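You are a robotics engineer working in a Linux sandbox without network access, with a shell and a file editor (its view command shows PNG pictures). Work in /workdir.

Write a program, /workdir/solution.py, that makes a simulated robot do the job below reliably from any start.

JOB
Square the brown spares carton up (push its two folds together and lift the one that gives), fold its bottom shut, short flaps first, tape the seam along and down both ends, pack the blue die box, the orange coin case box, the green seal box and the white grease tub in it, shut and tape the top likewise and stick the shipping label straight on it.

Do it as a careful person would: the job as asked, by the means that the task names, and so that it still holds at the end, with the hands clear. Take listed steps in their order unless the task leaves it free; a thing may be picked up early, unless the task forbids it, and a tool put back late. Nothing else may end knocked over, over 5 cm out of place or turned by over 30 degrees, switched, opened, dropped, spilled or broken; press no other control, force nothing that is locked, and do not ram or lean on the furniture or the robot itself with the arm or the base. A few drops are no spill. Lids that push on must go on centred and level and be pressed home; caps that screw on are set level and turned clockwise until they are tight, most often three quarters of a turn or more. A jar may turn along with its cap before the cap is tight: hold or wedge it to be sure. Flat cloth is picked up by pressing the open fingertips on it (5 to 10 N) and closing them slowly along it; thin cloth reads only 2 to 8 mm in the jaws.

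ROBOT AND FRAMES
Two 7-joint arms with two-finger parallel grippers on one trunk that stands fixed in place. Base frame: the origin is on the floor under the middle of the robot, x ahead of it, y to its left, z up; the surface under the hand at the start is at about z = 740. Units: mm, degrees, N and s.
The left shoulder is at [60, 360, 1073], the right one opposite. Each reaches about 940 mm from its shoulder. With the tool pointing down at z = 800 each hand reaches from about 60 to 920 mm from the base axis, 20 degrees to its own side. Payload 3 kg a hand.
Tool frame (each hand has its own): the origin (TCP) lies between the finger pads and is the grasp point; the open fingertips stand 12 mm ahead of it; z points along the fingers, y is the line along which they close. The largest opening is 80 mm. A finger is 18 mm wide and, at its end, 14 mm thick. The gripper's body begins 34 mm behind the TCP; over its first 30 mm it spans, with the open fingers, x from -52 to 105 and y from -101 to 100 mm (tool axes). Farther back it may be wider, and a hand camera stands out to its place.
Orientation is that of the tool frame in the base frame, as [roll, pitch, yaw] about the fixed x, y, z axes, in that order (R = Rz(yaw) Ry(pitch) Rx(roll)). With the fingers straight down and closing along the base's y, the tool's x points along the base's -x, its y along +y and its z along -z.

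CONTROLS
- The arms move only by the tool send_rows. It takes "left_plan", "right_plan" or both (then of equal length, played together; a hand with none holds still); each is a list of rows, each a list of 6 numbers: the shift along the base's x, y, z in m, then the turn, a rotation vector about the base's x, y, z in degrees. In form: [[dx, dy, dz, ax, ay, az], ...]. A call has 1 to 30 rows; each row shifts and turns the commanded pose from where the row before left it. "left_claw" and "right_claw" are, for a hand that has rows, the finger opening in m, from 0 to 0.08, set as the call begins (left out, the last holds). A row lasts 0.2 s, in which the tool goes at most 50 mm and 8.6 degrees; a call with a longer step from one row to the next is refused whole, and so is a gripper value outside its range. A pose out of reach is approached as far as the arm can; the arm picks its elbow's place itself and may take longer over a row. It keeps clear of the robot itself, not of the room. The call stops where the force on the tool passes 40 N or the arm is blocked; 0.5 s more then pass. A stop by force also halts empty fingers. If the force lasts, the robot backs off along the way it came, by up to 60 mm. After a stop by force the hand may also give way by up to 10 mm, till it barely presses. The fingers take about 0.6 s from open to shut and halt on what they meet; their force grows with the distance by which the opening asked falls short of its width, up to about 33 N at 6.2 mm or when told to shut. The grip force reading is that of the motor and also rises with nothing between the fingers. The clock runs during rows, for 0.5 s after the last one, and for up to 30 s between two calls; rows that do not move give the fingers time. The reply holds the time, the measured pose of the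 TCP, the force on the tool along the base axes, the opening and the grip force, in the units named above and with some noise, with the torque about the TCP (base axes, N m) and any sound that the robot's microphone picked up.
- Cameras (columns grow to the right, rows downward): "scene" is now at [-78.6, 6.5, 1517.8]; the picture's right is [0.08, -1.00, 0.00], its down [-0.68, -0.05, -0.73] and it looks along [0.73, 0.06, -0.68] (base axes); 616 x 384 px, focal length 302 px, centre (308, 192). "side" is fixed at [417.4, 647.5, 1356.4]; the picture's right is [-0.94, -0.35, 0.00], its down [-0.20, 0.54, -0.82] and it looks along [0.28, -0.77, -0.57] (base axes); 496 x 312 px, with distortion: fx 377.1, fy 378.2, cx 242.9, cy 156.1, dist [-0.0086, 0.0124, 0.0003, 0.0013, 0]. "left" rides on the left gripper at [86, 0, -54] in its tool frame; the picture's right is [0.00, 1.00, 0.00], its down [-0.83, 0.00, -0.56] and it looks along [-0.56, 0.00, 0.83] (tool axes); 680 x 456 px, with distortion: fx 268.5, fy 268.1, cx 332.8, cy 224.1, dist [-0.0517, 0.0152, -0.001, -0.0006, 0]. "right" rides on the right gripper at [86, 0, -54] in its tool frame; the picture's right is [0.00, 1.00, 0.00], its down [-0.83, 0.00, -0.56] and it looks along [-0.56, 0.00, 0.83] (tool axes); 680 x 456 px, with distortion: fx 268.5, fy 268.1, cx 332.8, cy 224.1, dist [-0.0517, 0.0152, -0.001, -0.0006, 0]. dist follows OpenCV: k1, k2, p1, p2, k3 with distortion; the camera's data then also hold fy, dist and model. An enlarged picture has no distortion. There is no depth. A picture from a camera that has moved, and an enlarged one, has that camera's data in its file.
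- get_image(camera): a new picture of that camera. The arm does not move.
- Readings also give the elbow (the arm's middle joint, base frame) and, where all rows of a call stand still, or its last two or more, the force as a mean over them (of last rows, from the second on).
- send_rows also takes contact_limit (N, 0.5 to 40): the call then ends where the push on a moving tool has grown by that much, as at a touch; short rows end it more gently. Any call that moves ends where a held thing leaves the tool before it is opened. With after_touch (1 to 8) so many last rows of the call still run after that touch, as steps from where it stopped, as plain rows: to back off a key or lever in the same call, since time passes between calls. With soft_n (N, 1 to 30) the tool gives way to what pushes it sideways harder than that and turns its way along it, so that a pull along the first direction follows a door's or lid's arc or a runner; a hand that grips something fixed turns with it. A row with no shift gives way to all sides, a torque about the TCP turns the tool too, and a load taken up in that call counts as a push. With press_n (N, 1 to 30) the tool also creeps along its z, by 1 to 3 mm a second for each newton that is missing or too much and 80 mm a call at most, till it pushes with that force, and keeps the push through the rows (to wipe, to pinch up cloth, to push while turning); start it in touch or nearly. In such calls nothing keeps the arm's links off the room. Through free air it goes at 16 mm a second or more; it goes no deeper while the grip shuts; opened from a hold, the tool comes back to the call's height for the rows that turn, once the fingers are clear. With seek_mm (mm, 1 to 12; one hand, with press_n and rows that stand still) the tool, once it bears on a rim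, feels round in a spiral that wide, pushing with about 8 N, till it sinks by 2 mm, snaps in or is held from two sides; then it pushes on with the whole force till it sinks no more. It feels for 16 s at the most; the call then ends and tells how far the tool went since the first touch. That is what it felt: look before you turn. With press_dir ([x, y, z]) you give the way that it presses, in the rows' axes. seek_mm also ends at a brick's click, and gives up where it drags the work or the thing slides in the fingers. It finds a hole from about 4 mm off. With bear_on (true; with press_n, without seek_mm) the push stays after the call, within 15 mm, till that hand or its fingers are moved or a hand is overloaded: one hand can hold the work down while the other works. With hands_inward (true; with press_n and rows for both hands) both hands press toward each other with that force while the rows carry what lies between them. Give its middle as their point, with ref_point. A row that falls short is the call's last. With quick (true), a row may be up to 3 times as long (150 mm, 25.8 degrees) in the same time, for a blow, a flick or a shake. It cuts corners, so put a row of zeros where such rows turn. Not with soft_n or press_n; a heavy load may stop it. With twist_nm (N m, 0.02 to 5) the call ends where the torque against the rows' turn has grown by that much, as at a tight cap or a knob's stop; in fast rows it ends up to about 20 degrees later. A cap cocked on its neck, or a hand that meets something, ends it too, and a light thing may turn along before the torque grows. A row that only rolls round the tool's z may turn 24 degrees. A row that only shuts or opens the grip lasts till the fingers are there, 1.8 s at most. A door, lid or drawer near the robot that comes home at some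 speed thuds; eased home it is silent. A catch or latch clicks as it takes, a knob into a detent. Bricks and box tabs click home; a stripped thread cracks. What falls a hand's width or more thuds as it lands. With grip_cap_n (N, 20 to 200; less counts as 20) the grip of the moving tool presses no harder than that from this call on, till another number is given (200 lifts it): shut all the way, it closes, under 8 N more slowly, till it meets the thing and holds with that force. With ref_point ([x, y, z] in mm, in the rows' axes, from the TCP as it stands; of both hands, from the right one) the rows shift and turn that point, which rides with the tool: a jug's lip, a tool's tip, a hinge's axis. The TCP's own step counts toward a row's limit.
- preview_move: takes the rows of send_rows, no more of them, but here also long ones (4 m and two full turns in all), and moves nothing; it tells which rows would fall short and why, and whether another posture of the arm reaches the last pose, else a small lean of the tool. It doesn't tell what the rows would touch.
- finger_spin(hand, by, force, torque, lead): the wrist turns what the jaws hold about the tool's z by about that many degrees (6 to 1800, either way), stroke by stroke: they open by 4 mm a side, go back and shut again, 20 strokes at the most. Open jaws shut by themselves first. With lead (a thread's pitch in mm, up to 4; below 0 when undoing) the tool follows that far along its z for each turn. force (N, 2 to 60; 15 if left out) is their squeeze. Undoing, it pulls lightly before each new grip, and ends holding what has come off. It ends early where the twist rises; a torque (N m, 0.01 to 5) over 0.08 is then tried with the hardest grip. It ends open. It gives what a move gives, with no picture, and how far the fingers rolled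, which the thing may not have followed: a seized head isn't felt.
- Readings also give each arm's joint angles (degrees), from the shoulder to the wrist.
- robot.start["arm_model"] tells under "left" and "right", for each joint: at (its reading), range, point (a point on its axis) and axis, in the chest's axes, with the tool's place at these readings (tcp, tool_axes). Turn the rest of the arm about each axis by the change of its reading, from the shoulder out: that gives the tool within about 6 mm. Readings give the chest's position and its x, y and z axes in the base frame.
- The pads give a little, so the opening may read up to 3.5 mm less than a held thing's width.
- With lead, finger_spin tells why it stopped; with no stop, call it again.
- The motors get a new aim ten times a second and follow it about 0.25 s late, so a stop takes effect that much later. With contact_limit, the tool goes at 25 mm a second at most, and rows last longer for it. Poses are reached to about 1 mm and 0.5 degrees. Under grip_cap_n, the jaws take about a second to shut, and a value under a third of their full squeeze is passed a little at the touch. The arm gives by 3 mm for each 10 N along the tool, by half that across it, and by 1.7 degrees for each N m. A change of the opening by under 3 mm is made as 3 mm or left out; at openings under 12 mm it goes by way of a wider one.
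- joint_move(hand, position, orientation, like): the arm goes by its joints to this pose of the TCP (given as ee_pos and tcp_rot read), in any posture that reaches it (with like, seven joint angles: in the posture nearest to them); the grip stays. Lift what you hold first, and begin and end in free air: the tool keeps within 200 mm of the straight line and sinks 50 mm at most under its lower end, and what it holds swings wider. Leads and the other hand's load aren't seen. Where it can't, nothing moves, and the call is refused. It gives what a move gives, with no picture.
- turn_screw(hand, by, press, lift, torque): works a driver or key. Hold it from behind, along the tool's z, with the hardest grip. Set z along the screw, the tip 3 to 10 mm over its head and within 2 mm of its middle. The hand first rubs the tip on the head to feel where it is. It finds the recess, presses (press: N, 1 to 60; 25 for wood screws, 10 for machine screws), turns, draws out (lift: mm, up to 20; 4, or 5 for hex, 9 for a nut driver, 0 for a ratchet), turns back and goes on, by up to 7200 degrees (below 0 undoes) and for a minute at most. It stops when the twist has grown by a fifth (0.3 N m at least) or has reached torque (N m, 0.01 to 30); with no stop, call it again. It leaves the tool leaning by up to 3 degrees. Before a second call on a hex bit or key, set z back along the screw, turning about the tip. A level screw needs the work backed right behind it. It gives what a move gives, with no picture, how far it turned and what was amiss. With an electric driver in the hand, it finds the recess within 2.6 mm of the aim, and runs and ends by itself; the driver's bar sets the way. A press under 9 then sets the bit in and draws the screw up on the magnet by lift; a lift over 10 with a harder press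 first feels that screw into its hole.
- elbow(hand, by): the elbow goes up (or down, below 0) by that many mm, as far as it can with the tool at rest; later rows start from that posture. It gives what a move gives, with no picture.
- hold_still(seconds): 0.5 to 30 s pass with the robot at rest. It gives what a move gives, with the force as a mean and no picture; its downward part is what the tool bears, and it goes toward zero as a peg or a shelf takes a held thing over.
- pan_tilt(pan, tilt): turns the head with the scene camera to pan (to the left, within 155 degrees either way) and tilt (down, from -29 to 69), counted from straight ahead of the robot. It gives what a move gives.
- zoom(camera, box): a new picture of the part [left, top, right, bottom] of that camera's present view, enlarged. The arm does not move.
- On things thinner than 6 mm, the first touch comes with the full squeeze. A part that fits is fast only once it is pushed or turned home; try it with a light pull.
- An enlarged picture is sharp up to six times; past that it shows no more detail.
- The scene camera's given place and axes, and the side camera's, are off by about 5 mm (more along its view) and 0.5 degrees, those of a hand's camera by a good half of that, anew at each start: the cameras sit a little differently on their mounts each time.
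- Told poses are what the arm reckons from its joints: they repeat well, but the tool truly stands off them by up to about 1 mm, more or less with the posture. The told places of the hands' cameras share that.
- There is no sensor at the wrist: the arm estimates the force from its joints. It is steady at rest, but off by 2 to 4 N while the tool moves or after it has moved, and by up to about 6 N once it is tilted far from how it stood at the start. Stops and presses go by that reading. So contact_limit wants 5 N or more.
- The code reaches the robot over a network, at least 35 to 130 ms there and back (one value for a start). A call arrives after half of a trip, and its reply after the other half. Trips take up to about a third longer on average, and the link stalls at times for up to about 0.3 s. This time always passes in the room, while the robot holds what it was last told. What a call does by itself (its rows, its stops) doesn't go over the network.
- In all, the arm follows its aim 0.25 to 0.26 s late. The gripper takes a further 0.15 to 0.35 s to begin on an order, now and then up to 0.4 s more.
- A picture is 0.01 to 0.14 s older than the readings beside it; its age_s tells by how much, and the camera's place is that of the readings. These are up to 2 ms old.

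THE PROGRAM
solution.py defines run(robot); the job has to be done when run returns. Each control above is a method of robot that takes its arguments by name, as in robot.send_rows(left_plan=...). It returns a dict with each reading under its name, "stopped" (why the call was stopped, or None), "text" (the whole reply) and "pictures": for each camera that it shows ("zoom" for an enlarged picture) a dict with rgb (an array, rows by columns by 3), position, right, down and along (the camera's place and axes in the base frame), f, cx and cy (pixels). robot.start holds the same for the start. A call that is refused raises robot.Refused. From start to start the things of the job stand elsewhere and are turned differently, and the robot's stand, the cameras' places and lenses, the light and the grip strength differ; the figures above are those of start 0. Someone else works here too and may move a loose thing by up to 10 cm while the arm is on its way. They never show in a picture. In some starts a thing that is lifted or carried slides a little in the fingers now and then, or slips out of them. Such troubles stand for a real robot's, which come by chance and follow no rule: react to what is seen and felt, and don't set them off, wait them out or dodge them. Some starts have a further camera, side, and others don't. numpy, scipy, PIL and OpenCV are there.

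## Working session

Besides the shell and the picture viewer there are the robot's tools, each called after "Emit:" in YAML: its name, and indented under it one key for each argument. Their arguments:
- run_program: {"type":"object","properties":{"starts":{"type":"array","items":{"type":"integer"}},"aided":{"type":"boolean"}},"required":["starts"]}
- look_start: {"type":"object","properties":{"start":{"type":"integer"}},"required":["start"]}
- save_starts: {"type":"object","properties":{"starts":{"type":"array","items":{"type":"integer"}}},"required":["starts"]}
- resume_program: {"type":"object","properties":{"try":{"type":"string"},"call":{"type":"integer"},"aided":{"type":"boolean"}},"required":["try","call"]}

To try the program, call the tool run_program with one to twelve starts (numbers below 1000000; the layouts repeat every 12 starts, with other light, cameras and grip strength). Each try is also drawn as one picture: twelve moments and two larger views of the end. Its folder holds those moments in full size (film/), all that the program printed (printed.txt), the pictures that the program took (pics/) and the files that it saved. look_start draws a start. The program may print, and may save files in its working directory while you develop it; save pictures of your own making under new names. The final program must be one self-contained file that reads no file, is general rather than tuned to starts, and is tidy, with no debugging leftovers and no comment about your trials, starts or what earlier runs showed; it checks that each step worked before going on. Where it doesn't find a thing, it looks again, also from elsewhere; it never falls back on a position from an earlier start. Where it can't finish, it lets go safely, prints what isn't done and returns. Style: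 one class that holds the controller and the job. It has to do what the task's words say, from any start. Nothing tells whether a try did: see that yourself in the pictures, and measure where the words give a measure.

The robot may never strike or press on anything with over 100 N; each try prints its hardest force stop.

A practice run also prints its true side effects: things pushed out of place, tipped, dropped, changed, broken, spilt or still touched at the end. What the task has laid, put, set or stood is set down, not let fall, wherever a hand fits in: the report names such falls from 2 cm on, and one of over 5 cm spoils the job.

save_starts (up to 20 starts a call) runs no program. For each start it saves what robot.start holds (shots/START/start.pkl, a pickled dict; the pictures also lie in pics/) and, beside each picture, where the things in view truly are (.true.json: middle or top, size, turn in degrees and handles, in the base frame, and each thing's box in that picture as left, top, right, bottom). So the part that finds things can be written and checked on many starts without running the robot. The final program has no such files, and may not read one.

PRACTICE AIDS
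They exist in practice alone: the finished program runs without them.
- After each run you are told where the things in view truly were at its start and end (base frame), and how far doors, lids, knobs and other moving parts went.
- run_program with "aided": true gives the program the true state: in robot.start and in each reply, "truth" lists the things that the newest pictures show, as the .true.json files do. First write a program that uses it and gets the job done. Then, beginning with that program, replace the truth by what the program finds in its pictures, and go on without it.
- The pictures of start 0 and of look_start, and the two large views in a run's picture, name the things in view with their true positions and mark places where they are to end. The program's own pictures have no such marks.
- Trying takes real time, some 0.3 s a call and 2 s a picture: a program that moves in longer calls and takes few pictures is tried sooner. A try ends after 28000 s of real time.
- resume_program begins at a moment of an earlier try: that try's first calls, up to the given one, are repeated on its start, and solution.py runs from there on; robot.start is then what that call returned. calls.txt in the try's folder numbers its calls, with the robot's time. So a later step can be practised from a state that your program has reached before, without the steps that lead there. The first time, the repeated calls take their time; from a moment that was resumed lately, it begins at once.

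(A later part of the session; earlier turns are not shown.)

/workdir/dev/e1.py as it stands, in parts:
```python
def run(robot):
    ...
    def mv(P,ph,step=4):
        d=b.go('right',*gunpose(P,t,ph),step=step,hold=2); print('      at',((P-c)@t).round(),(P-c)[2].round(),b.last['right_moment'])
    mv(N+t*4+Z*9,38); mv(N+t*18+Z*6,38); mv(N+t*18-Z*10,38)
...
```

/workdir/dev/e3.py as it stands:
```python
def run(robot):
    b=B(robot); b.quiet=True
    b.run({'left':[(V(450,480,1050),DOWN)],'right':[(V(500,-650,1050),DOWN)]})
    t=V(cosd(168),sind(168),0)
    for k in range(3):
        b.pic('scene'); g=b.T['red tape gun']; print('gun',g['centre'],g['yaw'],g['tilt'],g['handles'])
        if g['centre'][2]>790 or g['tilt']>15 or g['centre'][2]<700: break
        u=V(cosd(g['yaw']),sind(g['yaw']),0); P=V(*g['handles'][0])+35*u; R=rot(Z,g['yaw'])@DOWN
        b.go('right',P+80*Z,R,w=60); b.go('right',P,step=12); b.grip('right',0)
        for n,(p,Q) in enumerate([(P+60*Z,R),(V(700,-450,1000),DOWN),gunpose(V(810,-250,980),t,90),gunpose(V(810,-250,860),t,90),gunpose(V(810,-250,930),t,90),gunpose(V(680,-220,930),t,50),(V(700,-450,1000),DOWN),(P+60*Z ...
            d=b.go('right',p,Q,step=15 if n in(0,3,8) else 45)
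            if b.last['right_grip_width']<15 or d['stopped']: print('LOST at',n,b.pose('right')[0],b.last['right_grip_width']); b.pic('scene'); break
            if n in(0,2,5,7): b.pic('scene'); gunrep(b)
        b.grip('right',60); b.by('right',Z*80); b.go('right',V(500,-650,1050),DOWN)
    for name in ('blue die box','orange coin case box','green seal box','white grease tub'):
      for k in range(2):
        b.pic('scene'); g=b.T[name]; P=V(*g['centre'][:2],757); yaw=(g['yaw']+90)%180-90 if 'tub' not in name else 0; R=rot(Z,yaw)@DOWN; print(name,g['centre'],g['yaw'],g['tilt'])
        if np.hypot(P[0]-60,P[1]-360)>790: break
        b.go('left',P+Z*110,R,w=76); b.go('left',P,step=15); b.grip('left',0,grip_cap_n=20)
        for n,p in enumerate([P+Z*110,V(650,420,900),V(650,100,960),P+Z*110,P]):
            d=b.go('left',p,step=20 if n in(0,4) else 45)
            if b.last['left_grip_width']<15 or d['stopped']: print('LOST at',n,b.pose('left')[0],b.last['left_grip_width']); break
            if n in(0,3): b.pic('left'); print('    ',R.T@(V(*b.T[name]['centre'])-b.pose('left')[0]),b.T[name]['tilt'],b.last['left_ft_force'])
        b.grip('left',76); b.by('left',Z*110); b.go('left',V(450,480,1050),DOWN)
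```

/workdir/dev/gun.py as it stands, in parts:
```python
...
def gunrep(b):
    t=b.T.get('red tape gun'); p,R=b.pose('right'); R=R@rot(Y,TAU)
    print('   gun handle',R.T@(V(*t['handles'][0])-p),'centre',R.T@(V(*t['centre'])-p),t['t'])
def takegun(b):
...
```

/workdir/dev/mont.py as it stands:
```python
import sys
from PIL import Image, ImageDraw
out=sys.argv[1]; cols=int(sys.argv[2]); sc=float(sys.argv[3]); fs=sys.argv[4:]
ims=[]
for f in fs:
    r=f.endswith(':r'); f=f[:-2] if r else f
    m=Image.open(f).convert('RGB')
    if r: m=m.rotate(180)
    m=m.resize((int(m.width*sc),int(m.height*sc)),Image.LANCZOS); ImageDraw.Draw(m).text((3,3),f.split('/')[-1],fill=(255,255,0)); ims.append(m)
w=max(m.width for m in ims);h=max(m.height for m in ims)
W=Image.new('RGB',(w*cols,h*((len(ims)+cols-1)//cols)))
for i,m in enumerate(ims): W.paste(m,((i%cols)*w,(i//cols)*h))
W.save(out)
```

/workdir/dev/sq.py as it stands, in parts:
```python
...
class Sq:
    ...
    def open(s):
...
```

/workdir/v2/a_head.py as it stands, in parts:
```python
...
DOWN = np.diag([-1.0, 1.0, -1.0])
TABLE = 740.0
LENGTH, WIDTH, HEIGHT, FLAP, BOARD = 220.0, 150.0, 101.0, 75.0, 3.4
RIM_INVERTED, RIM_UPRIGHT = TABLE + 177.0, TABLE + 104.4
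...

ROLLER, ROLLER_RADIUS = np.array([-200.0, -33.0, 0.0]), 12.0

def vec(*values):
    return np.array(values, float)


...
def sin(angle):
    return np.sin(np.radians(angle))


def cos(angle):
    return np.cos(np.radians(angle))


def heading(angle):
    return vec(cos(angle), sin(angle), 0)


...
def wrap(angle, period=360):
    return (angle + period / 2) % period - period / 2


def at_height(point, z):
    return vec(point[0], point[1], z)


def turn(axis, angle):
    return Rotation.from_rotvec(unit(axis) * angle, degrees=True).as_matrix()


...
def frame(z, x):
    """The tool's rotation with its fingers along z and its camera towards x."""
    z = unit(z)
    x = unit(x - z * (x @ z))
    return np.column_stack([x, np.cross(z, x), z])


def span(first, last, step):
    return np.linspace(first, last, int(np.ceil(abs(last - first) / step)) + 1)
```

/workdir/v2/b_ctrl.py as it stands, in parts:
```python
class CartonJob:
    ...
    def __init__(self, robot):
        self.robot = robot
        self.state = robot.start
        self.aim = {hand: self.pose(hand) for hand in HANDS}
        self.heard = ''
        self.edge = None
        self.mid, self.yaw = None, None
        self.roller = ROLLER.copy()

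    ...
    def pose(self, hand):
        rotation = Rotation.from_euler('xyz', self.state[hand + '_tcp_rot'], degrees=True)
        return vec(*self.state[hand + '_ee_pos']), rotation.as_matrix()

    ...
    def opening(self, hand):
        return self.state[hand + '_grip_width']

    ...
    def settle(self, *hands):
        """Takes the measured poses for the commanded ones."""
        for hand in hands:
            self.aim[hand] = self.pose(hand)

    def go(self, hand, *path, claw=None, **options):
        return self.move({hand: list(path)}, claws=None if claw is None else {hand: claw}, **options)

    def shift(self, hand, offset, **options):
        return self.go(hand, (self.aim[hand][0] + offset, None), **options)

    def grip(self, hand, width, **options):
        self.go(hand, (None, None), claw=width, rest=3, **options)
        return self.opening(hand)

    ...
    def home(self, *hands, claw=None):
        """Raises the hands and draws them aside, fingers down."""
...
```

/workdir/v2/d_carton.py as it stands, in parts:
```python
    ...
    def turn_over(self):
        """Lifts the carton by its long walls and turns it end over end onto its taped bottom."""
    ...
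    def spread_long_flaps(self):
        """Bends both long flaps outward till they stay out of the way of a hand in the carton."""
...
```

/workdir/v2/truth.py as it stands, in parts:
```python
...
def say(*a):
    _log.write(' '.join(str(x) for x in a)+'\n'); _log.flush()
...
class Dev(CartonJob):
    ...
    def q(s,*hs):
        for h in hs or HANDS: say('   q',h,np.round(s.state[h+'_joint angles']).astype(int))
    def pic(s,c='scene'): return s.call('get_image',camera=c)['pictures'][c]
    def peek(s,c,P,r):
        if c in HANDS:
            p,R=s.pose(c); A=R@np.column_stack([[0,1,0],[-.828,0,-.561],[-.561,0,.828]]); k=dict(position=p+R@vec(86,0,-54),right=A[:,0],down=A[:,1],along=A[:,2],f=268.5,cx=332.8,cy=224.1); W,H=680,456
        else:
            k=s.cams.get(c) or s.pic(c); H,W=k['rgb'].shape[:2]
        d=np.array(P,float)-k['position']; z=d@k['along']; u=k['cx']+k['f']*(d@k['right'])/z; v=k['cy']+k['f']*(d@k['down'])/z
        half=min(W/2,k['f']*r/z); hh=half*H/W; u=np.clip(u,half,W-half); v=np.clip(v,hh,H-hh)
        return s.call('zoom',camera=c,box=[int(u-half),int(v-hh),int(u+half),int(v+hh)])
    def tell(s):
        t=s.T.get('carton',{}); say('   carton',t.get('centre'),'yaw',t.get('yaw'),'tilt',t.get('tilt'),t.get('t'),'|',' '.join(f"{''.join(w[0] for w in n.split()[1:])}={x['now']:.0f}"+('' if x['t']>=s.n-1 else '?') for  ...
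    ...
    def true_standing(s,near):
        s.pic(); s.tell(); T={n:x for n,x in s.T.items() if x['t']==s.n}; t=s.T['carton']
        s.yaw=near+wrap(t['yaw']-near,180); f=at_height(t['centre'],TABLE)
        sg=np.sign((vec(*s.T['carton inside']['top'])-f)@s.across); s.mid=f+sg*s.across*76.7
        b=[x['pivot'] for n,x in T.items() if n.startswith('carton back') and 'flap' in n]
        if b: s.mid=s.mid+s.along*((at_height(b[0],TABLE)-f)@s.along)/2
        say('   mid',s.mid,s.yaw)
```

```bash
cd /workdir/v2 && cat > e_tape.py <<'E'
    # ------------------------------------------------------------------ taping

    def gun_pose(self, point, rake):
        """The hand's pose with the roller's middle at point and the handle rake above the way it rolls."""
        ahead = -self.along
        rotation = frame(np.cross(ahead, Z), cos(rake) * ahead + sin(rake) * Z)
        return point - rotation @ self.roller, rotation

    def hold_seam(self, top):
        """Presses both long flaps down with the left hand's two fingers at the near end of the seam."""
        rotation = frame(sin(20) * self.along - cos(20) * Z, -self.along)
        point = at_height(self.mid - 95 * self.along, top + 8)
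        self.go('left', (point + 110 * Z, rotation), (point + 62 * Z, None, 20), (point, None, 5), claw=42, rest=1)

    def hold_beside_seam(self, top):
        """Moves the left hand from the seam to the rim of the left flap, out of the gun's way."""
        rotation = frame(-sin(35) * self.across - cos(35) * Z, self.across)
        point = at_height(self.mid - 30 * self.along + 64 * self.across, top + 9)
        self.go('left', (self.aim['left'][0] + 30 * Z - 20 * self.along, None, 10),
                (point + 120 * self.across - 80 * self.along + 46 * Z, rotation),
                (point + 20 * self.across + 26 * Z, None), (point + 10 * Z, None, 10), (point, None, 3), claw=60, rest=1)

E
cat > x2.py <<'E'
def gunrep(j):
    t=j.T.get('red tape gun'); p,R=j.pose('right'); say('   gun handle',R.T@(vec(*t['handles'][0])-p),'centre',R.T@(vec(*t['centre'])-p),t['t'])
def tape(j,top):
    R=turn(Z,4)@DOWN; g=vec(784,-541,769)+35*heading(4)
    j.go('right',(g+130*Z-40*X,R),claw=60); j.pic('right'); t=j.T['red tape gun']; say(t); R=turn(Z,t['yaw'])@DOWN; g=at_height(t['handles'][0],769)+35*heading(t['yaw'])
    j.go('right',(g+50*Z,R),(g,None,12)); j.grip('right',0,grip_cap_n=200); j.pic('right'); j.go('right',(g+30*Z,None,6),(g+60*Z,None,15),(vec(700,-450,1000),DOWN)); j.pic('right'); gunrep(j)
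    j.hold_seam(top); j.true_standing(-14); j.pic('left')
    u=j.along; K=at_height(j.mid+u*113.4,top); N=K-u*226.8; G=j.gun_pose
    j.go('right',G(K+u*35+60*Z,90)); j.q('right'); j.pic('left'); j.pic('right'); gunrep(j); j.settle('right')
    def m(): say('      M',np.round(vec(*j.state['right_moment'])@np.array([u,j.across,Z]).T,2).tolist())
    j.go('right',(*G(K+u*25-72*Z,90),20),rest=2); m(); j.go('right',G(K+u*4-72*Z,90),step=2.5,rest=2); m()
    j.go('right',G(K+u*4,90),step=5,rest=2); m()
    j.go('right',*[G(K+r*(u*cos(a)+Z*sin(a)),90) for a,r in ((30,7),(60,9),(90,9))],G(K-u*20+9*Z,90),step=3,rest=2); m()
    j.go('right',G(K-u*120+9*Z,90),step=5,rest=2); m(); j.pic('left')
    j.hold_beside_seam(top); j.true_standing(-14); K=at_height(j.mid+u*113.4,top); N=K-u*226.8
    for a,b in ((120,170),(170,220)):
        j.go('right',*[G(K-u*d+9*Z,np.interp(d,[120,210],[90,38])) for d in span(a,b,10)[1:]],step=8,spin=3,rest=2); m()
    j.go('right',G(N-u*4+9*Z,38),G(N-u*16+5*Z,38),G(N-u*17-8*Z,38),step=3,rest=2); m()
    j.go('right',G(N-u*5-8*Z,38),step=2,rest=2); m()
    for z in (30,50,70): j.go('right',G(N-u*5-z*Z,38),step=4,rest=2); m()
    j.q('right'); j.pic(); j.tell(); j.peek('side',N,120)
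    for ph in (44,50,56): j.go('right',G(N-u*5-70*Z,ph),step=5,spin=2,rest=2); m()
    j.peek('side',N,120)
    for d in (30,70,110): j.go('right',G(N-u*d-70*Z,56),step=10)
    j.go('right',G(N-u*110+80*Z,56),(vec(620,-450,1050),DOWN)); j.home('left'); j.true_standing(-14); j.peek('scene',N+u*100,170); j.pic('right'); gunrep(j)
    j.go('right',(g+60*Z,R),(g+8*Z,None,12),(g,None,3)); j.grip('right',60); j.shift('right',100*Z); j.home('right')
    j.go('left',(N-u*90-10*Z,frame(u*sin(40)-Z*cos(40),-u))); j.pic('left'); j.home('left')
    j.go('left',(K+60*Z+60*j.across,frame(-Z,u))); j.pic('left'); j.home('left')
def run(robot):
    j=Dev(robot); j.edge=535; j.true_standing(-14); tape(j,RIM_INVERTED+BOARD)
E
./mk x2.py
```

```text
(no output)
```

Emit:
resume_program:
  try: "038_start0"
  call: 63
  aided: true

```text
start 0: the program ran to its end; ended at 295 s after 54 calls; force stops 0; side effects: none; picture: runs/039_start0/film.png
truly, at the start (base frame, mm): brown spares carton middle [731.0, -161.0, 742.0], turned -105.0 degrees; blue die box middle [618.0, 131.0, 760.0], turned -73.0 degrees; brown spares carton inside top [688.0, -149.0, 818.0], turned -105.0 degrees; orange coin case box middle [624.0, 32.0, 757.0], turned -41.0 degrees; green seal box middle [724.0, 100.0, 752.0], turned -23.0 degrees; white grease tub middle [645.0, 223.0, 759.0], turned 169.0 degrees; shipping label middle [839.0, 260.0, 815.0], turned -95.0 degrees; brown spares carton back bottom flap middle [607.0, -283.0, 751.0], turned to 0.0 degrees (shut 90.0, open 0.0); brown spares carton back wall middle [693.0, -306.0, 751.0], turned to 178.0 degrees (shut 90.0, open 0.0); brown spares carton right bottom flap middle [602.0, -318.0, 744.0], turned to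 -0.0 degrees (shut 90.0, open 0.0); brown spares carton front bottom flap middle [645.0, -138.0, 742.0], turned to 0.0 degrees (shut 90.0, open 0.0); brown spares carton left bottom flap middle [658.0, -105.0, 748.0], turned to 0.0 degrees (shut 90.0, open 0.0); brown spares carton left wall middle [740.0, -127.0, 748.0], turned to 2.0 degrees (shut 90.0, open 0.0); brown spares carton back top flap middle [779.0, -328.0, 751.0], turned to 0.0 degrees (shut 90.0, open 0.0); brown spares carton front top flap middle [817.0, -183.0, 742.0], turned to 0.0 degrees (shut 90.0, open 0.0); brown spares carton left top flap middle [822.0, -148.0, 748.0], turned to 0.0 degrees (shut 90.0, open 0.0)
truly, at the end (base frame, mm): brown spares carton middle [647.0, -177.0, 866.0], turned -13.0 degrees; blue die box middle [630.0, 449.0, 760.0], turned 0.0 degrees; brown spares carton inside top [664.0, -102.0, 911.0], turned -13.0 degrees; orange coin case box middle [625.0, 255.0, 757.0], turned 54.0 degrees; green seal box middle [630.0, 377.0, 752.0], turned 76.0 degrees; white grease tub middle [632.0, 536.0, 759.0], turned -116.0 degrees; shipping label middle [839.0, 260.0, 815.0], turned -95.0 degrees; brown spares carton back bottom flap middle [668.0, -55.0, 940.0], turned to 53.2 degrees (shut 90.0, open 0.0); brown spares carton front bottom flap middle [654.0, -147.0, 940.0], turned to 52.9 degrees (shut 90.0, open 0.0); brown spares carton back wall middle [675.0, -25.0, 866.0], turned to 87.7 degrees (shut 90.0, open 0.0); brown spares carton left bottom flap middle [589.0, -83.0, 914.0], turned to 88.7 degrees (shut 90.0, open 0.0); brown spares carton left wall middle [552.0, -76.0, 866.0], turned to 92.3 degrees (shut 90.0, open 0.0)
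truly, parts that move: brown spares carton back bottom flap turns from 90 (shut) to 0 (open) degrees: 0 at the start, 0 to 90.3 on the way, 53.2 at the end; brown spares carton back wall turns from 90 (shut) to 0 (open) degrees: 178 at the start, 46.5 to 178 on the way, 87.7 at the end; brown spares carton right bottom flap turns from 90 (shut) to 0 (open) degrees: -0 at the start, -0 to 145.9 on the way, 88.7 at the end; brown spares carton front bottom flap turns from 90 (shut) to 0 (open) degrees: 0 at the start, 0 to 90.1 on the way, 52.9 at the end; brown spares carton left bottom flap turns from 90 (shut) to 0 (open) degrees: 0 at the start, 0 to 140.7 on the way, 88.7 at the end; brown spares carton left wall turns from 90 (shut) to 0 (open) degrees: 2 at the start, 2 to 133.5 on the way, 92.3 at the end; brown spares carton back top flap turns from 90 (shut) to 0 (open) degrees: 0 at the start, -0.1 to 1.5 on the way, -0.1 at the end; brown spares carton front top flap turns from 90 (shut) to 0 (open) degrees: 0 at the start, -0.5 to 1.9 on the way, 1.4 at the end
```

```bash
cd /workdir; ./dev/pr 100; ls runs/039*/pics/*.png | xargs -n1 basename | tr '\n' ' '
```

```text
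   carton [628.0, -186.0, 866.0] yaw -15.0 tilt 90 1 | bbf=46 fbf=47 lbf=87 rbf=87 lw=89
   mid [ 648.5 -112.1  740. ] -15.0
#2 189s tape r[ 778 -539  899] w60 
{'name': 'red tape gun', 'centre': [876.0, -517.0, 769.0], 'size': [307.0, 125.0, 58.0], 'yaw': 4.0, 'tilt': 0, 'foot_top_z': [740.0, 798.0], 'handles': [[784.0, -541.0, 769.0]], 't': 3}
#4 191s tape r[ 818 -538  768] w60 
#5 193s tape r[ 818 -538  768] w22 
#7 197s tape r[ 699 -450  999] F[-2  3 -4] w22 
   gun handle [33.9 -0.2 -1.6] centre [-59.2  17.3  -0.9] 8
#9 202s hold_seam l[557 -88 934] e[ 0.7 -1.   5.2] F[-1  2 14] w41 
   carton [627.0, -177.0, 866.0] yaw -17.0 tilt 90 10 | bbf=89 fbf=89 lbf=90 rbf=90 ftf=2 lw=89 rw=89?
   mid [ 650.  -103.8  740. ] -17.0
#12 207s tape r[ 824 -157 1179] w22 
   q right [-8 34 14 80 92 68 64]
   gun handle [32.8  0.8 -6.9] centre [-59.5  17.    7.5] 14
#15 209s tape r[ 814 -154 1048] w22 
      M [-0.25, 0.13, 0.45]
#16 212s tape r[ 796 -149 1049] F[ 6  0 -3] w22 
      M [-0.23, -0.73, 0.16]
#17 216s tape r[ 795 -149 1122] w22 
      M [-0.21, -0.38, 0.09]
#18 219s tape r[ 771 -141 1131] F[ 2 -1  5] w22 
      M [-0.23, 0.24, 0.26]
#19 224s tape r[ 676 -111 1131] F[1 1 6] w22 
      M [-0.13, 0.33, 0.34]
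#21 230s hold_beside_ l[641 -34 933] e[0.6 0.1 3.7] F[-1  2 10] w60 
   carton [624.0, -174.0, 866.0] yaw -17.0 tilt 90 22 | bbf=90 fbf=53 lbf=90 rbf=90 ftf=2? lw=89 rw=89
   mid [ 648.1 -101.2  740. ] -17.0
#23 236s tape r[ 530  -66 1120] F[5 0 4] w22 
      M [-0.3, -0.9, 0.2]
#24 240s tape r[ 414  -29 1079] w22 
      M [-0.14, -0.37, 0.25]
#25 244s tape r[ 392  -22 1061] w22 
      M [-0.4, 0.34, 0.31]
#26 246s tape r[ 403  -25 1061] F[-5  3 -2] w22 
      M [-0.34, 0.77, 0.15]
#27 248s tape r[ 403  -25 1039] w22 
      M [-0.42, 0.83, 0.25]
#28 250s tape r[ 403  -26 1019] w22 
      M [-0.53, 0.64, -0.01]
#29 252s tape r[402 -25 999] w22 
      M [-0.71, 0.66, 0.12]
   q right [  0  -6  30 160 135  74 -32]
   carton [633.0, -178.0, 866.0] yaw -17.0 tilt 90 30 | bbf=84 fbf=53 lbf=90 rbf=89 ftf=2? lw=92 rw=92
#33 254s tape r[ 418  -30 1013] w22 
      M [-0.39, 0.98, 0.07]
#34 256s tape r[ 433  -34 1025] e[-2.9  2.4 -0. ] F[-8  2  1] w22 
      M [-0.18, 0.83, -0.14]
#35 258s tape r[ 451  -40 1035] e[-2.7  1.9  0.6] F[-9  2  1] w22 
      M [-0.19, 0.69, -0.2]
#37 259s tape r[ 430  -34 1034] w22 
#38 261s tape r[ 391  -22 1034] w22 
#39 262s tape r[ 353  -11 1034] w22 
#40 266s tape r[ 619 -449 1050] F[-1  3 -5] w22 
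#41 270s home l[ 520  270 1081] w60 
   carton [647.0, -177.0, 866.0] yaw -13.0 tilt 90 42 | bbf=53 fbf=53 lbf=89 rbf=89 lw=92 rw=92
   mid [ 660.9 -101.5  740. ] -13.0
   gun handle [34.8  0.5 -5.3] centre [-58.   17.5   5.9] 44
#45 274s tape r[ 818 -537  770] w22 
#46 276s tape r[ 817 -538  769] w60 
#47 277s tape r[ 818 -538  869] w60 
#48 281s home r[ 520 -489 1079] w60 
#49 283s tape l[454 -43 911] w60 
#51 286s home l[ 519  270 1080] w60 
   !! 52 ['left hand out of reach, approached as far as the arm can: row 16 (row 16: joint 7 at its end (1 is at the shoulder); short by 16.0 mm and 6.0 degrees)']
#52 291s tape l[ 702   21 1006] w60 
#54 295s home l[ 519  271 1080] w60 
089_scene.png 091_right.png 094_right.png 096_right.png 099_scene.png 100_left.png 102_left.png 103_right.png 110_left.png 113_scene.png 122_scene.png 123_side.png 124_zoom.png 128_zoom.png 135_scene.png 136_zoom.png 137_right.png 143_left.png 147_left.png 
```

```bash
cd /workdir; R=runs/039_start0/pics; rm -f /tmp/m.png; python3 dev/mont.py /tmp/m.png 3 0.75 $R/094_right.png $R/096_right.png $R/103_right.png $R/102_left.png $R/110_left.png $R/136_zoom.png
```

```text
(no output)
```

View /tmp/m.png

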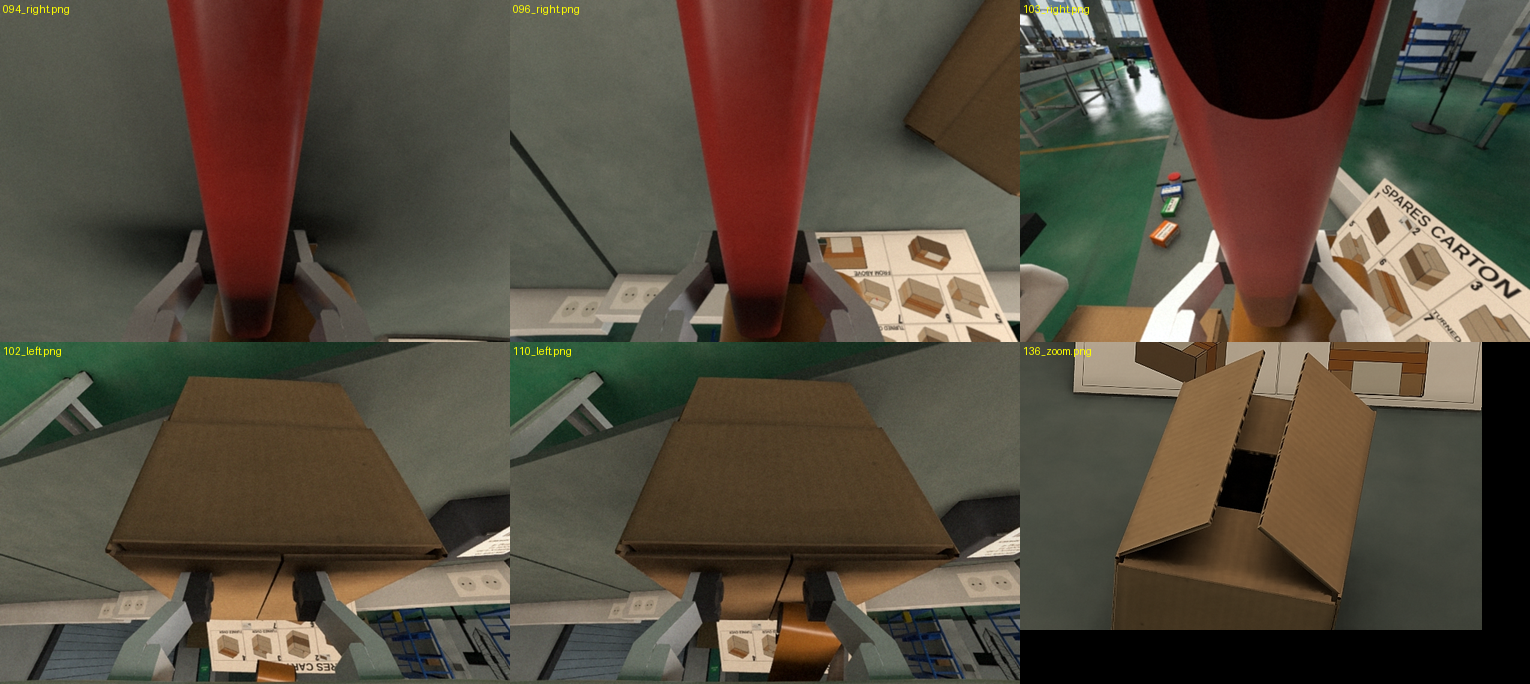

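```bash
cd /workdir/v2 && python3 - <<'E'
import re
s=open('a_head.py').read()
s=s.replace("ROLLER, ROLLER_RADIUS = np.array([-200.0, -33.0, 0.0]), 12.0","GUN_GRIP, GUN_HEIGHT = 58.0, TABLE + 29\nROLLER, ROLLER_RADIUS = np.array([GUN_GRIP - 235, -33.0, 0.0]), 12.0")
open('a_head.py','w').write(s)
s=open('b_ctrl.py').read()
s=s.replace("self.roller = ROLLER.copy()","self.gun_shift, self.gun_droop = np.zeros(3), 0.0")
open('b_ctrl.py','w').write(s)
s=open('e_tape.py').read()
s=s.replace("""        return point - rotation @ self.roller, rotation""","""        tool = rotation @ turn(Y, -self.gun_droop)
        return point - rotation @ ROLLER - tool @ self.gun_shift, tool""")
open('e_tape.py','w').write(s)
s=open('x2.py').read()
s=s.replace("""say('   gun handle',R.T@(vec(*t['handles'][0])-p),'centre',R.T@(vec(*t['centre'])-p),t['t'])""",
"""h=R.T@(vec(*t['handles'][0])-p); c=R.T@(vec(*t['centre'])-p)
    j.gun_droop=np.degrees(np.arctan2(c[2]-h[2],h[0]-c[0])); j.gun_shift=(h-turn(Y,j.gun_droop)@vec(GUN_GRIP,0,0))*vec(1,0,1); say('   gun',h,c,'droop %.1f'%j.gun_droop,j.gun_shift,t['t'])""")
s=s.replace("+35*heading(t['yaw'])","+GUN_GRIP*heading(t['yaw'])").replace("(g,None,12)); j.grip('right',0","(g,None,12),claw=46); j.grip('right',0").replace("j.grip('right',60); j.shift","j.grip('right',46); j.shift")
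s=s.replace("j.go('left',(K+60*Z+60*j.across,frame(-Z,u))); j.pic('left'); j.home('left')","j.go('right',(K+90*Z+40*u,frame(-Z,u))); j.pic('right'); j.home('right')")
s=s.replace("j.hold_beside_seam(top);","j.pic('right'); gunrep(j); j.hold_beside_seam(top);")
open('x2.py','w').write(s)
E
./mk x2.py
```

```text
(no output)
```

Emit:
resume_program:
  try: "038_start0"
  call: 63
  aided: true

```text
start 0: the program ran to its end; ended at 295 s after 55 calls; force stops 0; side effects: none; picture: runs/040_start0/film.png
truly, at the start (base frame, mm): brown spares carton middle [731.0, -161.0, 742.0], turned -105.0 degrees; blue die box middle [618.0, 131.0, 760.0], turned -73.0 degrees; brown spares carton inside top [688.0, -149.0, 818.0], turned -105.0 degrees; orange coin case box middle [624.0, 32.0, 757.0], turned -41.0 degrees; green seal box middle [724.0, 100.0, 752.0], turned -23.0 degrees; white grease tub middle [645.0, 223.0, 759.0], turned 169.0 degrees; shipping label middle [839.0, 260.0, 815.0], turned -95.0 degrees; brown spares carton back bottom flap middle [607.0, -283.0, 751.0], turned to 0.0 degrees (shut 90.0, open 0.0); brown spares carton back wall middle [693.0, -306.0, 751.0], turned to 178.0 degrees (shut 90.0, open 0.0); brown spares carton right bottom flap middle [602.0, -318.0, 744.0], turned to -0.0 degrees (shut 90.0, open 0.0); brown spares carton front bottom flap middle [645.0, -138.0, 742.0], turned to 0.0 degrees (shut 90.0, open 0.0); brown spares carton left bottom flap middle [658.0, -105.0, 748.0], turned to 0.0 degrees (shut 90.0, open 0.0); brown spares carton left wall middle [740.0, -127.0, 748.0], turned to 2.0 degrees (shut 90.0, open 0.0); brown spares carton back top flap middle [779.0, -328.0, 751.0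], turned to 0.0 degrees (shut 90.0, open 0.0); brown spares carton front top flap middle [817.0, -183.0, 742.0], turned to 0.0 degrees (shut 90.0, open 0.0); brown spares carton left top flap middle [822.0, -148.0, 748.0], turned to 0.0 degrees (shut 90.0, open 0.0)
truly, at the end (base frame, mm): brown spares carton middle [651.0, -175.0, 866.0], turned -10.0 degrees; blue die box middle [630.0, 449.0, 760.0], turned 0.0 degrees; brown spares carton inside top [664.0, -99.0, 911.0], turned -10.0 degrees; orange coin case box middle [625.0, 255.0, 757.0], turned 54.0 degrees; green seal box middle [630.0, 377.0, 752.0], turned 76.0 degrees; white grease tub middle [632.0, 536.0, 759.0], turned -116.0 degrees; shipping label middle [839.0, 260.0, 815.0], turned -95.0 degrees; brown spares carton back wall middle [679.0, -24.0, 866.0], turned to 90.6 degrees (shut 90.0, open 0.0); brown spares carton back bottom flap middle [672.0, -61.0, 917.0], turned to 90.0 degrees (shut 90.0, open 0.0); brown spares carton left bottom flap middle [592.0, -87.0, 913.0], turned to 89.7 degrees (shut 90.0, open 0.0); brown spares carton left wall middle [554.0, -80.0, 866.0], turned to 89.4 degrees (shut 90.0, open 0.0); brown spares carton front bottom flap middle [657.0, -137.0, 917.0], turned to 90.0 degrees (shut 90.0, open 0.0); brown spares carton back top flap middle [679.0, -24.0, 778.0], turned to -0.3 degrees (shut 90.0, open 0.0)
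truly, parts that move: brown spares carton back bottom flap turns from 90 (shut) to 0 (open) degrees: 0 at the start, 0 to 90.1 on the way, 90 at the end; brown spares carton back wall turns from 90 (shut) to 0 (open) degrees: 178 at the start, 90.6 to 178 on the way, 90.6 at the end; brown spares carton right bottom flap turns from 90 (shut) to 0 (open) degrees: -0 at the start, -0 to 89.8 on the way, 89.7 at the end; brown spares carton front bottom flap turns from 90 (shut) to 0 (open) degrees: 0 at the start, 0 to 90.1 on the way, 90 at the end; brown spares carton left bottom flap turns from 90 (shut) to 0 (open) degrees: 0 at the start, 0 to 89.8 on the way, 89.7 at the end; brown spares carton left wall turns from 90 (shut) to 0 (open) degrees: 2 at the start, 2 to 89.4 on the way, 89.4 at the end; brown spares carton back top flap turns from 90 (shut) to 0 (open) degrees: 0 at the start, -0.3 to 2 on the way, -0.3 at the end; brown spares carton front top flap turns from 90 (shut) to 0 (open) degrees: 0 at the start, 0 to 2 on the way, 1.2 at the end
```

```bash
cd /workdir; ./dev/pr 100 | tail -n +5; ls runs/040*/pics/*.png | xargs -n1 basename | tr '\n' ' '
```

```text
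#4 192s tape r[ 840 -537  768] w46 
#5 194s tape r[ 840 -537  768] e[-2.1  0.4 -1.3] w22 
#7 197s tape r[ 699 -450  999] F[-2  2 -5] w22 
   gun [56.4  0.1 -0.9] [-37.8  17.3  -1.9] droop -0.6 [-1.6  0.  -1.5] 8
#9 203s hold_seam l[557 -89 934] e[ 0.5 -1.1  5.5] F[ 0  1 15] w41 
   carton [627.0, -178.0, 866.0] yaw -17.0 tilt 90 10 | bbf=89 fbf=88 lbf=90 rbf=90 btf=2 ftf=2 lw=89 rw=89
   mid [ 649.9 -104.8  740. ] -17.0
#12 208s tape r[ 824 -156 1159] w22 
   q right [-10  36  18  81  91  67  62]
   gun [55.9  0.3 -1.5] [-38.2  17.1  -2. ] droop -0.3 [-2.1  0.  -1.8] 14
#15 210s tape r[ 814 -153 1028] w22 
      M [-0.36, 0.11, 0.2]
#16 213s tape r[ 796 -148 1029] F[ 7  2 -2] w22 
      M [0.03, -0.76, 0.3]
#17 217s tape r[ 795 -147 1102] e[ 0.6 -0.4  2.2] w22 rip, rip
      M [-0.21, -0.21, 0.12]
#18 221s tape r[ 772 -140 1110] w22 
      M [-0.3, 0.25, 0.37]
#19 226s tape r[ 676 -110 1110] F[2 1 4] w22 rip, rip, rip
      M [-0.2, 0.19, 0.33]
   gun [55.2  0.4 -1.3] [-37.6  17.2  -1.8] droop -0.3 [-2.8  0.  -1.6] 21
#22 232s hold_beside_ l[641 -35 933] e[ 1.2 -0.4  3.9] F[-2  3 10] w60 
   carton [627.0, -177.0, 866.0] yaw -17.0 tilt 90 23 | bbf=90 fbf=90 lbf=90 rbf=90? btf=2 ftf=2 lw=89 rw=89?
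   mid [ 650.  -103.8  740. ] -17.0
#24 237s tape r[ 541  -67 1104] F[0 1 5] w22 rip, rip, rip
      M [-0.32, -0.02, 0.45]
#25 242s tape r[ 432  -34 1066] F[1 2 4] w22 rip, rip
      M [-0.37, -0.35, 0.3]
#26 246s tape r[ 410  -27 1049] w22 
      M [-0.4, 0.31, 0.14]
#27 248s tape r[ 420  -30 1049] F[-6  3  0] w22 rip
      M [-0.3, 1.1, 0.16]
#28 250s tape r[ 420  -31 1026] F[-5  2  1] w22 rip
      M [-0.42, 0.79, 0.08]
#29 252s tape r[ 420  -30 1006] F[-5  2  1] w22 rip
      M [-0.63, 0.96, 0.06]
#30 254s tape r[420 -30 987] F[-4  3  1] w22 
      M [-0.58, 0.87, 0.27]
   q right [ -5   0  32 157 131  74 -34]
   carton [630.0, -178.0, 866.0] yaw -16.0 tilt 90 31 | bbf=90 fbf=90 lbf=90 rbf=90? btf=2 lw=89 rw=89?
#34 256s tape r[435 -35 998] F[-4  2 -2] w22 
      M [-0.38, 0.91, 0.0]
#35 258s tape r[ 448  -39 1010] e[-2.4  2.6  0.2] F[-11   4   1] w22 
      M [-0.18, 0.86, -0.08]
#36 259s tape r[ 465  -44 1019] e[-2.7  2.6  0.9] F[-11   5   4] w22 
      M [-0.29, 0.85, 0.15]
#38 260s tape r[ 444  -38 1017] w22 
#39 262s tape r[ 405  -27 1018] w22 
#40 263s tape r[ 367  -15 1017] w22 snap
#41 268s tape r[ 621 -449 1051] w22 
#42 272s home l[ 521  270 1081] w59 
   carton [651.0, -175.0, 866.0] yaw -10.0 tilt 90 43 | bbf=90 fbf=90 lbf=90 rbf=90? lw=89 rw=89?
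   mid [665.  -99.6 740. ] -10.0
   gun [56.5  0.5 -1.7] [-37.5  17.7  -1.7] droop 0.0 [-1.5  0.  -1.7] 45
#46 276s tape r[ 840 -536  769] w22 
#47 278s tape r[ 841 -536  769] w46 
#48 279s tape r[ 842 -536  869] w46 
   !! 49 ['right hand out of reach, approached as far as the arm can: row 3 (row 3: the arm is stretched; short by 22.0 mm and 0.0 degrees)']
#49 280s home r[ 840 -535  975] w46 
#50 283s tape l[457 -44 911] w59 
#52 286s home l[ 520  270 1080] w59 
#53 290s tape r[ 796 -149 1011] w46 
#55 295s home r[ 518 -492 1081] e[-2.3 -1.5  1.1] w46 
089_scene.png 091_right.png 094_right.png 097_right.png 099_scene.png 100_left.png 102_left.png 103_right.png 110_left.png 111_right.png 114_scene.png 123_scene.png 124_side.png 125_zoom.png 129_zoom.png 136_scene.png 137_zoom.png 138_right.png 144_left.png 148_right.png 
```

```bash
cd /workdir; R=runs/040_start0/pics; rm -f /tmp/m.png; python3 dev/mont.py /tmp/m.png 3 0.75 $R/110_left.png $R/125_zoom.png $R/129_zoom.png $R/137_zoom.png $R/144_left.png $R/148_right.png
```

```text
(no output)
```

View /tmp/m.png

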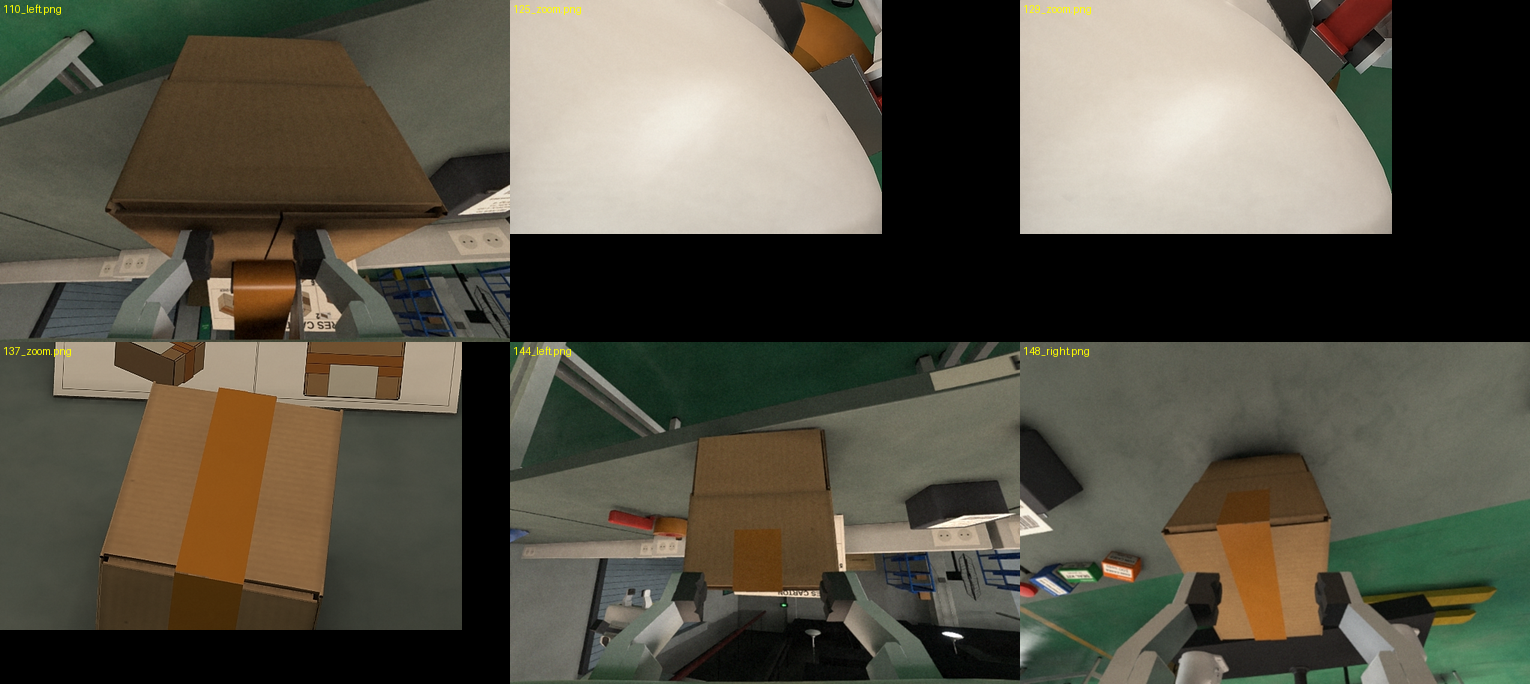

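```bash
cd /workdir; cat dev/top.py; cat > v2/rect.py <<'E'
import sys,json,numpy as np,cv2
from PIL import Image
def load(f):
    c=json.load(open(f[:-4]+'.json')); c={k:(np.array(v,float) if isinstance(v,list) and v and not isinstance(v[0],(str,dict)) else v) for k,v in c.items()}; c['rgb']=np.array(Image.open(f).convert('RGB')); return c
def proj(c,P):
    q=np.asarray(P,float)-c['position']; x=q@c['right']/(q@c['along']); y=q@c['down']/(q@c['along'])
    if c.get('dist') is not None:
        k1,k2,p1,p2,k3=c['dist']; r2=x*x+y*y; f=1+k1*r2+k2*r2*r2+k3*r2**3
        x,y=x*f+2*p1*x*y+p2*(r2+2*x*x),y*f+p1*(r2+2*y*y)+2*p2*x*y
    return np.stack([c['f']*x+c['cx'],c.get('fy',c['f'])*y+c['cy']],-1)
def rect(c,o,a,b,ra,rb,s):
    A,B=np.meshgrid(np.arange(ra[0],ra[1],1/s),np.arange(rb[0],rb[1],1/s)); uv=proj(c,o+A[...,None]*a+B[...,None]*b).astype(np.float32)
    return cv2.remap(c['rgb'],uv[...,0],uv[...,1],cv2.INTER_CUBIC)
E
cat runs/040_start0/pics/091_right.json | head -c 700; grep -l "tape gun" runs/03[0-7]*/pics/*true.json 2>/dev/null | head; ls runs/037_start5/pics/*.png | xargs -n1 basename | tr '\n' ' '
```

```text
import pickle,numpy as np,cv2,json
exec(open('base.py').read().split('KNOWN')[0].replace("_log=open('log.txt','w')","_log=sys.stdout"))
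ims=[]
for k in range(12):
    d=pickle.load(open(f'/workdir/shots/{k}/start.pkl','rb')); c=d['pictures']['scene']
    xs=np.arange(1150,450,-2.5); ys=np.arange(650,-850,-2.5)
    P=np.stack(np.broadcast_arrays(xs[:,None],ys[None,:],740.),-1).reshape(-1,3)
    uv=proj(c,P).reshape(len(xs),len(ys),2).astype(np.float32)
    im=cv2.remap(np.asarray(c['rgb']),uv[...,0],uv[...,1],cv2.INTER_CUBIC)
    for x in range(500,1150,100):
        r=int((1150-x)/2.5); im[r,::4]=(255,255,0); cv2.putText(im,str(x),(0,r),0,.3,(255,255,0))
    for y in range(-800,650,200):
        r=int((650-y)/2.5); im[::4,r]=(255,255,0); cv2.putText(im,str(y),(r,275),0,.3,(255,255,0))
    cv2.putText(im,str(k),(570,20),0,.6,(255,255,255)); ims.append(im)
Image.fromarray(np.vstack([np.hstack(ims[i:i+3]) for i in range(0,12,3)])).save('/tmp/m.png')
{"position": [692.1, -545.2, 953.0], "right": [-0.0774, 0.997, -0.0019], "down": [0.8259, 0.0653, 0.5599], "along": [0.5585, 0.0418, -0.8285], "f": 268.5, "cx": 332.8, "cy": 224.1, "fy": 268.1, "dist": [-0.0517, 0.0152, -0.001, -0.0006, 0], "model": "radial", "age_s": 0.038}000_left.png 000_right.png 000_scene.png 000_side.png 002_scene.png 008_scene.png 012_scene.png 017_scene.png 021_scene.png 027_scene.png 033_scene.png 037_scene.png 042_scene.png 046_scene.png 052_scene.png 058_scene.png 062_scene.png 067_scene.png 071_scene.png 077_scene.png 083_left.png 088_left.png 094_scene.png 100_left.png 105_left.png 111_scene.png 117_left.png 121_left.png 127_scene.png 133_left.png 137_left.png 143_scene.png 148_left.png 153_left.png 159_scene.png 164_left.png 169_left.png 175_scene.png 
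```

View /workdir/runs/040_start0/pics/091_right.png

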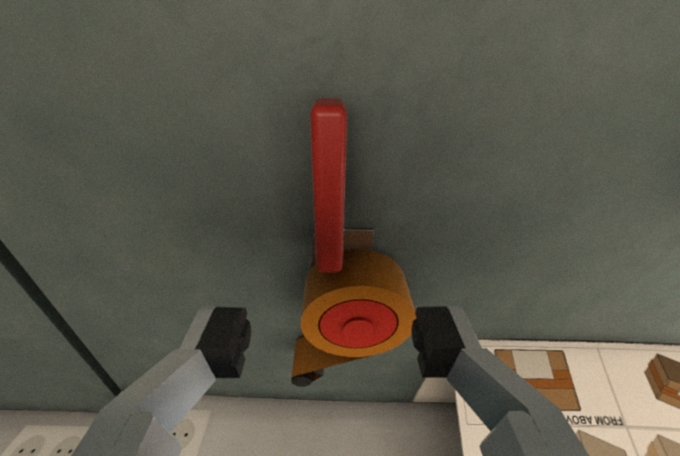

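```bash
cd /workdir/v2 && tail -2 ../runs/040_start0/calls.txt | cut -c1-150 && cat > x3.py <<'E'
def tilted(jaw,th):
    c=heading(jaw-90); return frame(c*sin(th)-Z*cos(th),c)
def pack(j,name,long_side,th,slot,off,depth,base):
    j.pic(); t=j.T[name]; H=t['size'][2]
    jaw=-14+wrap(t['yaw']+(0 if long_side else 90)+14,180) if 'tub' not in name else -14
    R=tilted(jaw,th); p=at_height(t['centre'],TABLE+H-depth)+off*heading(jaw-90)
    j.go('left',(p+110*Z,R),(p+30*Z,None,25),(p,None,10),claw=80); j.grip('left',0,grip_cap_n=200); j.q('left')
    R=tilted(j.yaw,th); q=at_height(j.mid+j.across*(slot-off),TABLE+6.8+base+H-depth)
    j.go('left',(p+20*Z,None,10),(at_height(p,990),None),(at_height(q,990),R),(at_height(q,915),None,20),rest=2); j.q('left'); j.pic('left')
    j.go('left',(q+25*Z,None,5),contact_limit=8,rest=2)
    ok=j.go('left',(q-4*Z,None,3),contact_limit=8,rest=2); say('     above',j.pose('left')[0][2]-q[2]); j.peek('scene',j.mid+100*Z,200); j.tell()
    w=j.opening('left'); j.grip('left',min(80,w+14)); j.go('left',(at_height(j.aim['left'][0],900),None,12),(at_height(j.aim['left'][0],1000),None)); j.pic('left'); j.tell()
    t=j.T[name]; d=vec(*t['centre'])-j.mid; say('     ',name,'u %.0f v %.0f z %.0f'%(d@j.along,d@j.across,d[2]),t['yaw'],t['tilt'],t['t'])
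    j.home('left'); j.true_standing(-14)
def run(robot):
    j=Dev(robot); j.edge=535; j.true_standing(-14); j.peek('scene',vec(900,-520,769),170)
    j.turn_over(); j.q(); j.home('left','right'); j.true_standing(-14)
    j.spread_long_flaps(); j.home('left','right'); j.true_standing(-14)
    pack(j,'blue die box',True,25,-45,0,4,0); pack(j,'orange coin case box',False,18,22,20,2,0); pack(j,'green seal box',False,15,26,24,8,35); pack(j,'white grease tub',False,15,-44,0,20,40)
E
./mk x3.py
```

```text
117 290.2 s get_image
118 295.1 s send_rows
```

Emit:
resume_program:
  try: "040_start0"
  call: 118
  aided: true

```text
start 0: the program ran to its end; ended at 449 s after 67 calls; force stops 0; side effects: none; picture: runs/041_start0/film.png
truly, at the start (base frame, mm): brown spares carton middle [731.0, -161.0, 742.0], turned -105.0 degrees; blue die box middle [618.0, 131.0, 760.0], turned -73.0 degrees; brown spares carton inside top [688.0, -149.0, 818.0], turned -105.0 degrees; orange coin case box middle [624.0, 32.0, 757.0], turned -41.0 degrees; green seal box middle [724.0, 100.0, 752.0], turned -23.0 degrees; white grease tub middle [645.0, 223.0, 759.0], turned 169.0 degrees; shipping label middle [839.0, 260.0, 815.0], turned -95.0 degrees; brown spares carton back bottom flap middle [607.0, -283.0, 751.0], turned to 0.0 degrees (shut 90.0, open 0.0); brown spares carton back wall middle [693.0, -306.0, 751.0], turned to 178.0 degrees (shut 90.0, open 0.0); brown spares carton right bottom flap middle [602.0, -318.0, 744.0], turned to -0.0 degrees (shut 90.0, open 0.0); brown spares carton front bottom flap middle [645.0, -138.0, 742.0], turned to 0.0 degrees (shut 90.0, open 0.0); brown spares carton left bottom flap middle [658.0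, -105.0, 748.0], turned to 0.0 degrees (shut 90.0, open 0.0); brown spares carton left wall middle [740.0, -127.0, 748.0], turned to 2.0 degrees (shut 90.0, open 0.0); brown spares carton back top flap middle [779.0, -328.0, 751.0], turned to 0.0 degrees (shut 90.0, open 0.0); brown spares carton front top flap middle [817.0, -183.0, 742.0], turned to 0.0 degrees (shut 90.0, open 0.0); brown spares carton left top flap middle [822.0, -148.0, 748.0], turned to 0.0 degrees (shut 90.0, open 0.0)
truly, at the end (base frame, mm): brown spares carton middle [627.0, -186.0, 792.0], turned 166.0 degrees; blue die box middle [634.0, -154.0, 763.0], turned -14.0 degrees; orange coin case box middle [651.0, -90.0, 761.0], turned 76.0 degrees; green seal box middle [651.0, -85.0, 791.0], turned 76.0 degrees; white grease tub middle [634.0, -154.0, 802.0], turned -115.0 degrees; shipping label middle [839.0, 260.0, 815.0], turned -95.0 degrees; brown spares carton front top flap middle [619.0, -221.0, 855.0], turned to -72.1 degrees (shut 90.0, open 0.0); brown spares carton back top flap middle [671.0, -1.0, 855.0], turned to -72.3 degrees (shut 90.0, open 0.0); brown spares carton right top flap middle [536.0, -84.0, 877.0], turned to -0.4 degrees (shut 90.0, open 0.0); brown spares carton back wall middle [663.0, -36.0, 793.0], turned to 90.6 degrees (shut 90.0, open 0.0)
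truly, parts that move: brown spares carton back bottom flap turns from 90 (shut) to 0 (open) degrees: 0 at the start, 0 to 90.1 on the way, 90 at the end; brown spares carton back wall turns from 90 (shut) to 0 (open) degrees: 178 at the start, 90.6 to 178 on the way, 90.6 at the end; brown spares carton right bottom flap turns from 90 (shut) to 0 (open) degrees: -0 at the start, -0 to 89.8 on the way, 89.7 at the end; brown spares carton front bottom flap turns from 90 (shut) to 0 (open) degrees: 0 at the start, 0 to 90.1 on the way, 89.9 at the end; brown spares carton left bottom flap turns from 90 (shut) to 0 (open) degrees: 0 at the start, 0 to 89.8 on the way, 89.7 at the end; brown spares carton left wall turns from 90 (shut) to 0 (open) degrees: 2 at the start, 2 to 89.4 on the way, 89.4 at the end; brown spares carton back top flap turns from 90 (shut) to 0 (open) degrees: 0 at the start, -127.7 to 2 on the way, -72.3 at the end; brown spares carton front top flap turns from 90 (shut) to 0 (open) degrees: 0 at the start, -127.4 to 2 on the way, -72.1 at the end
```

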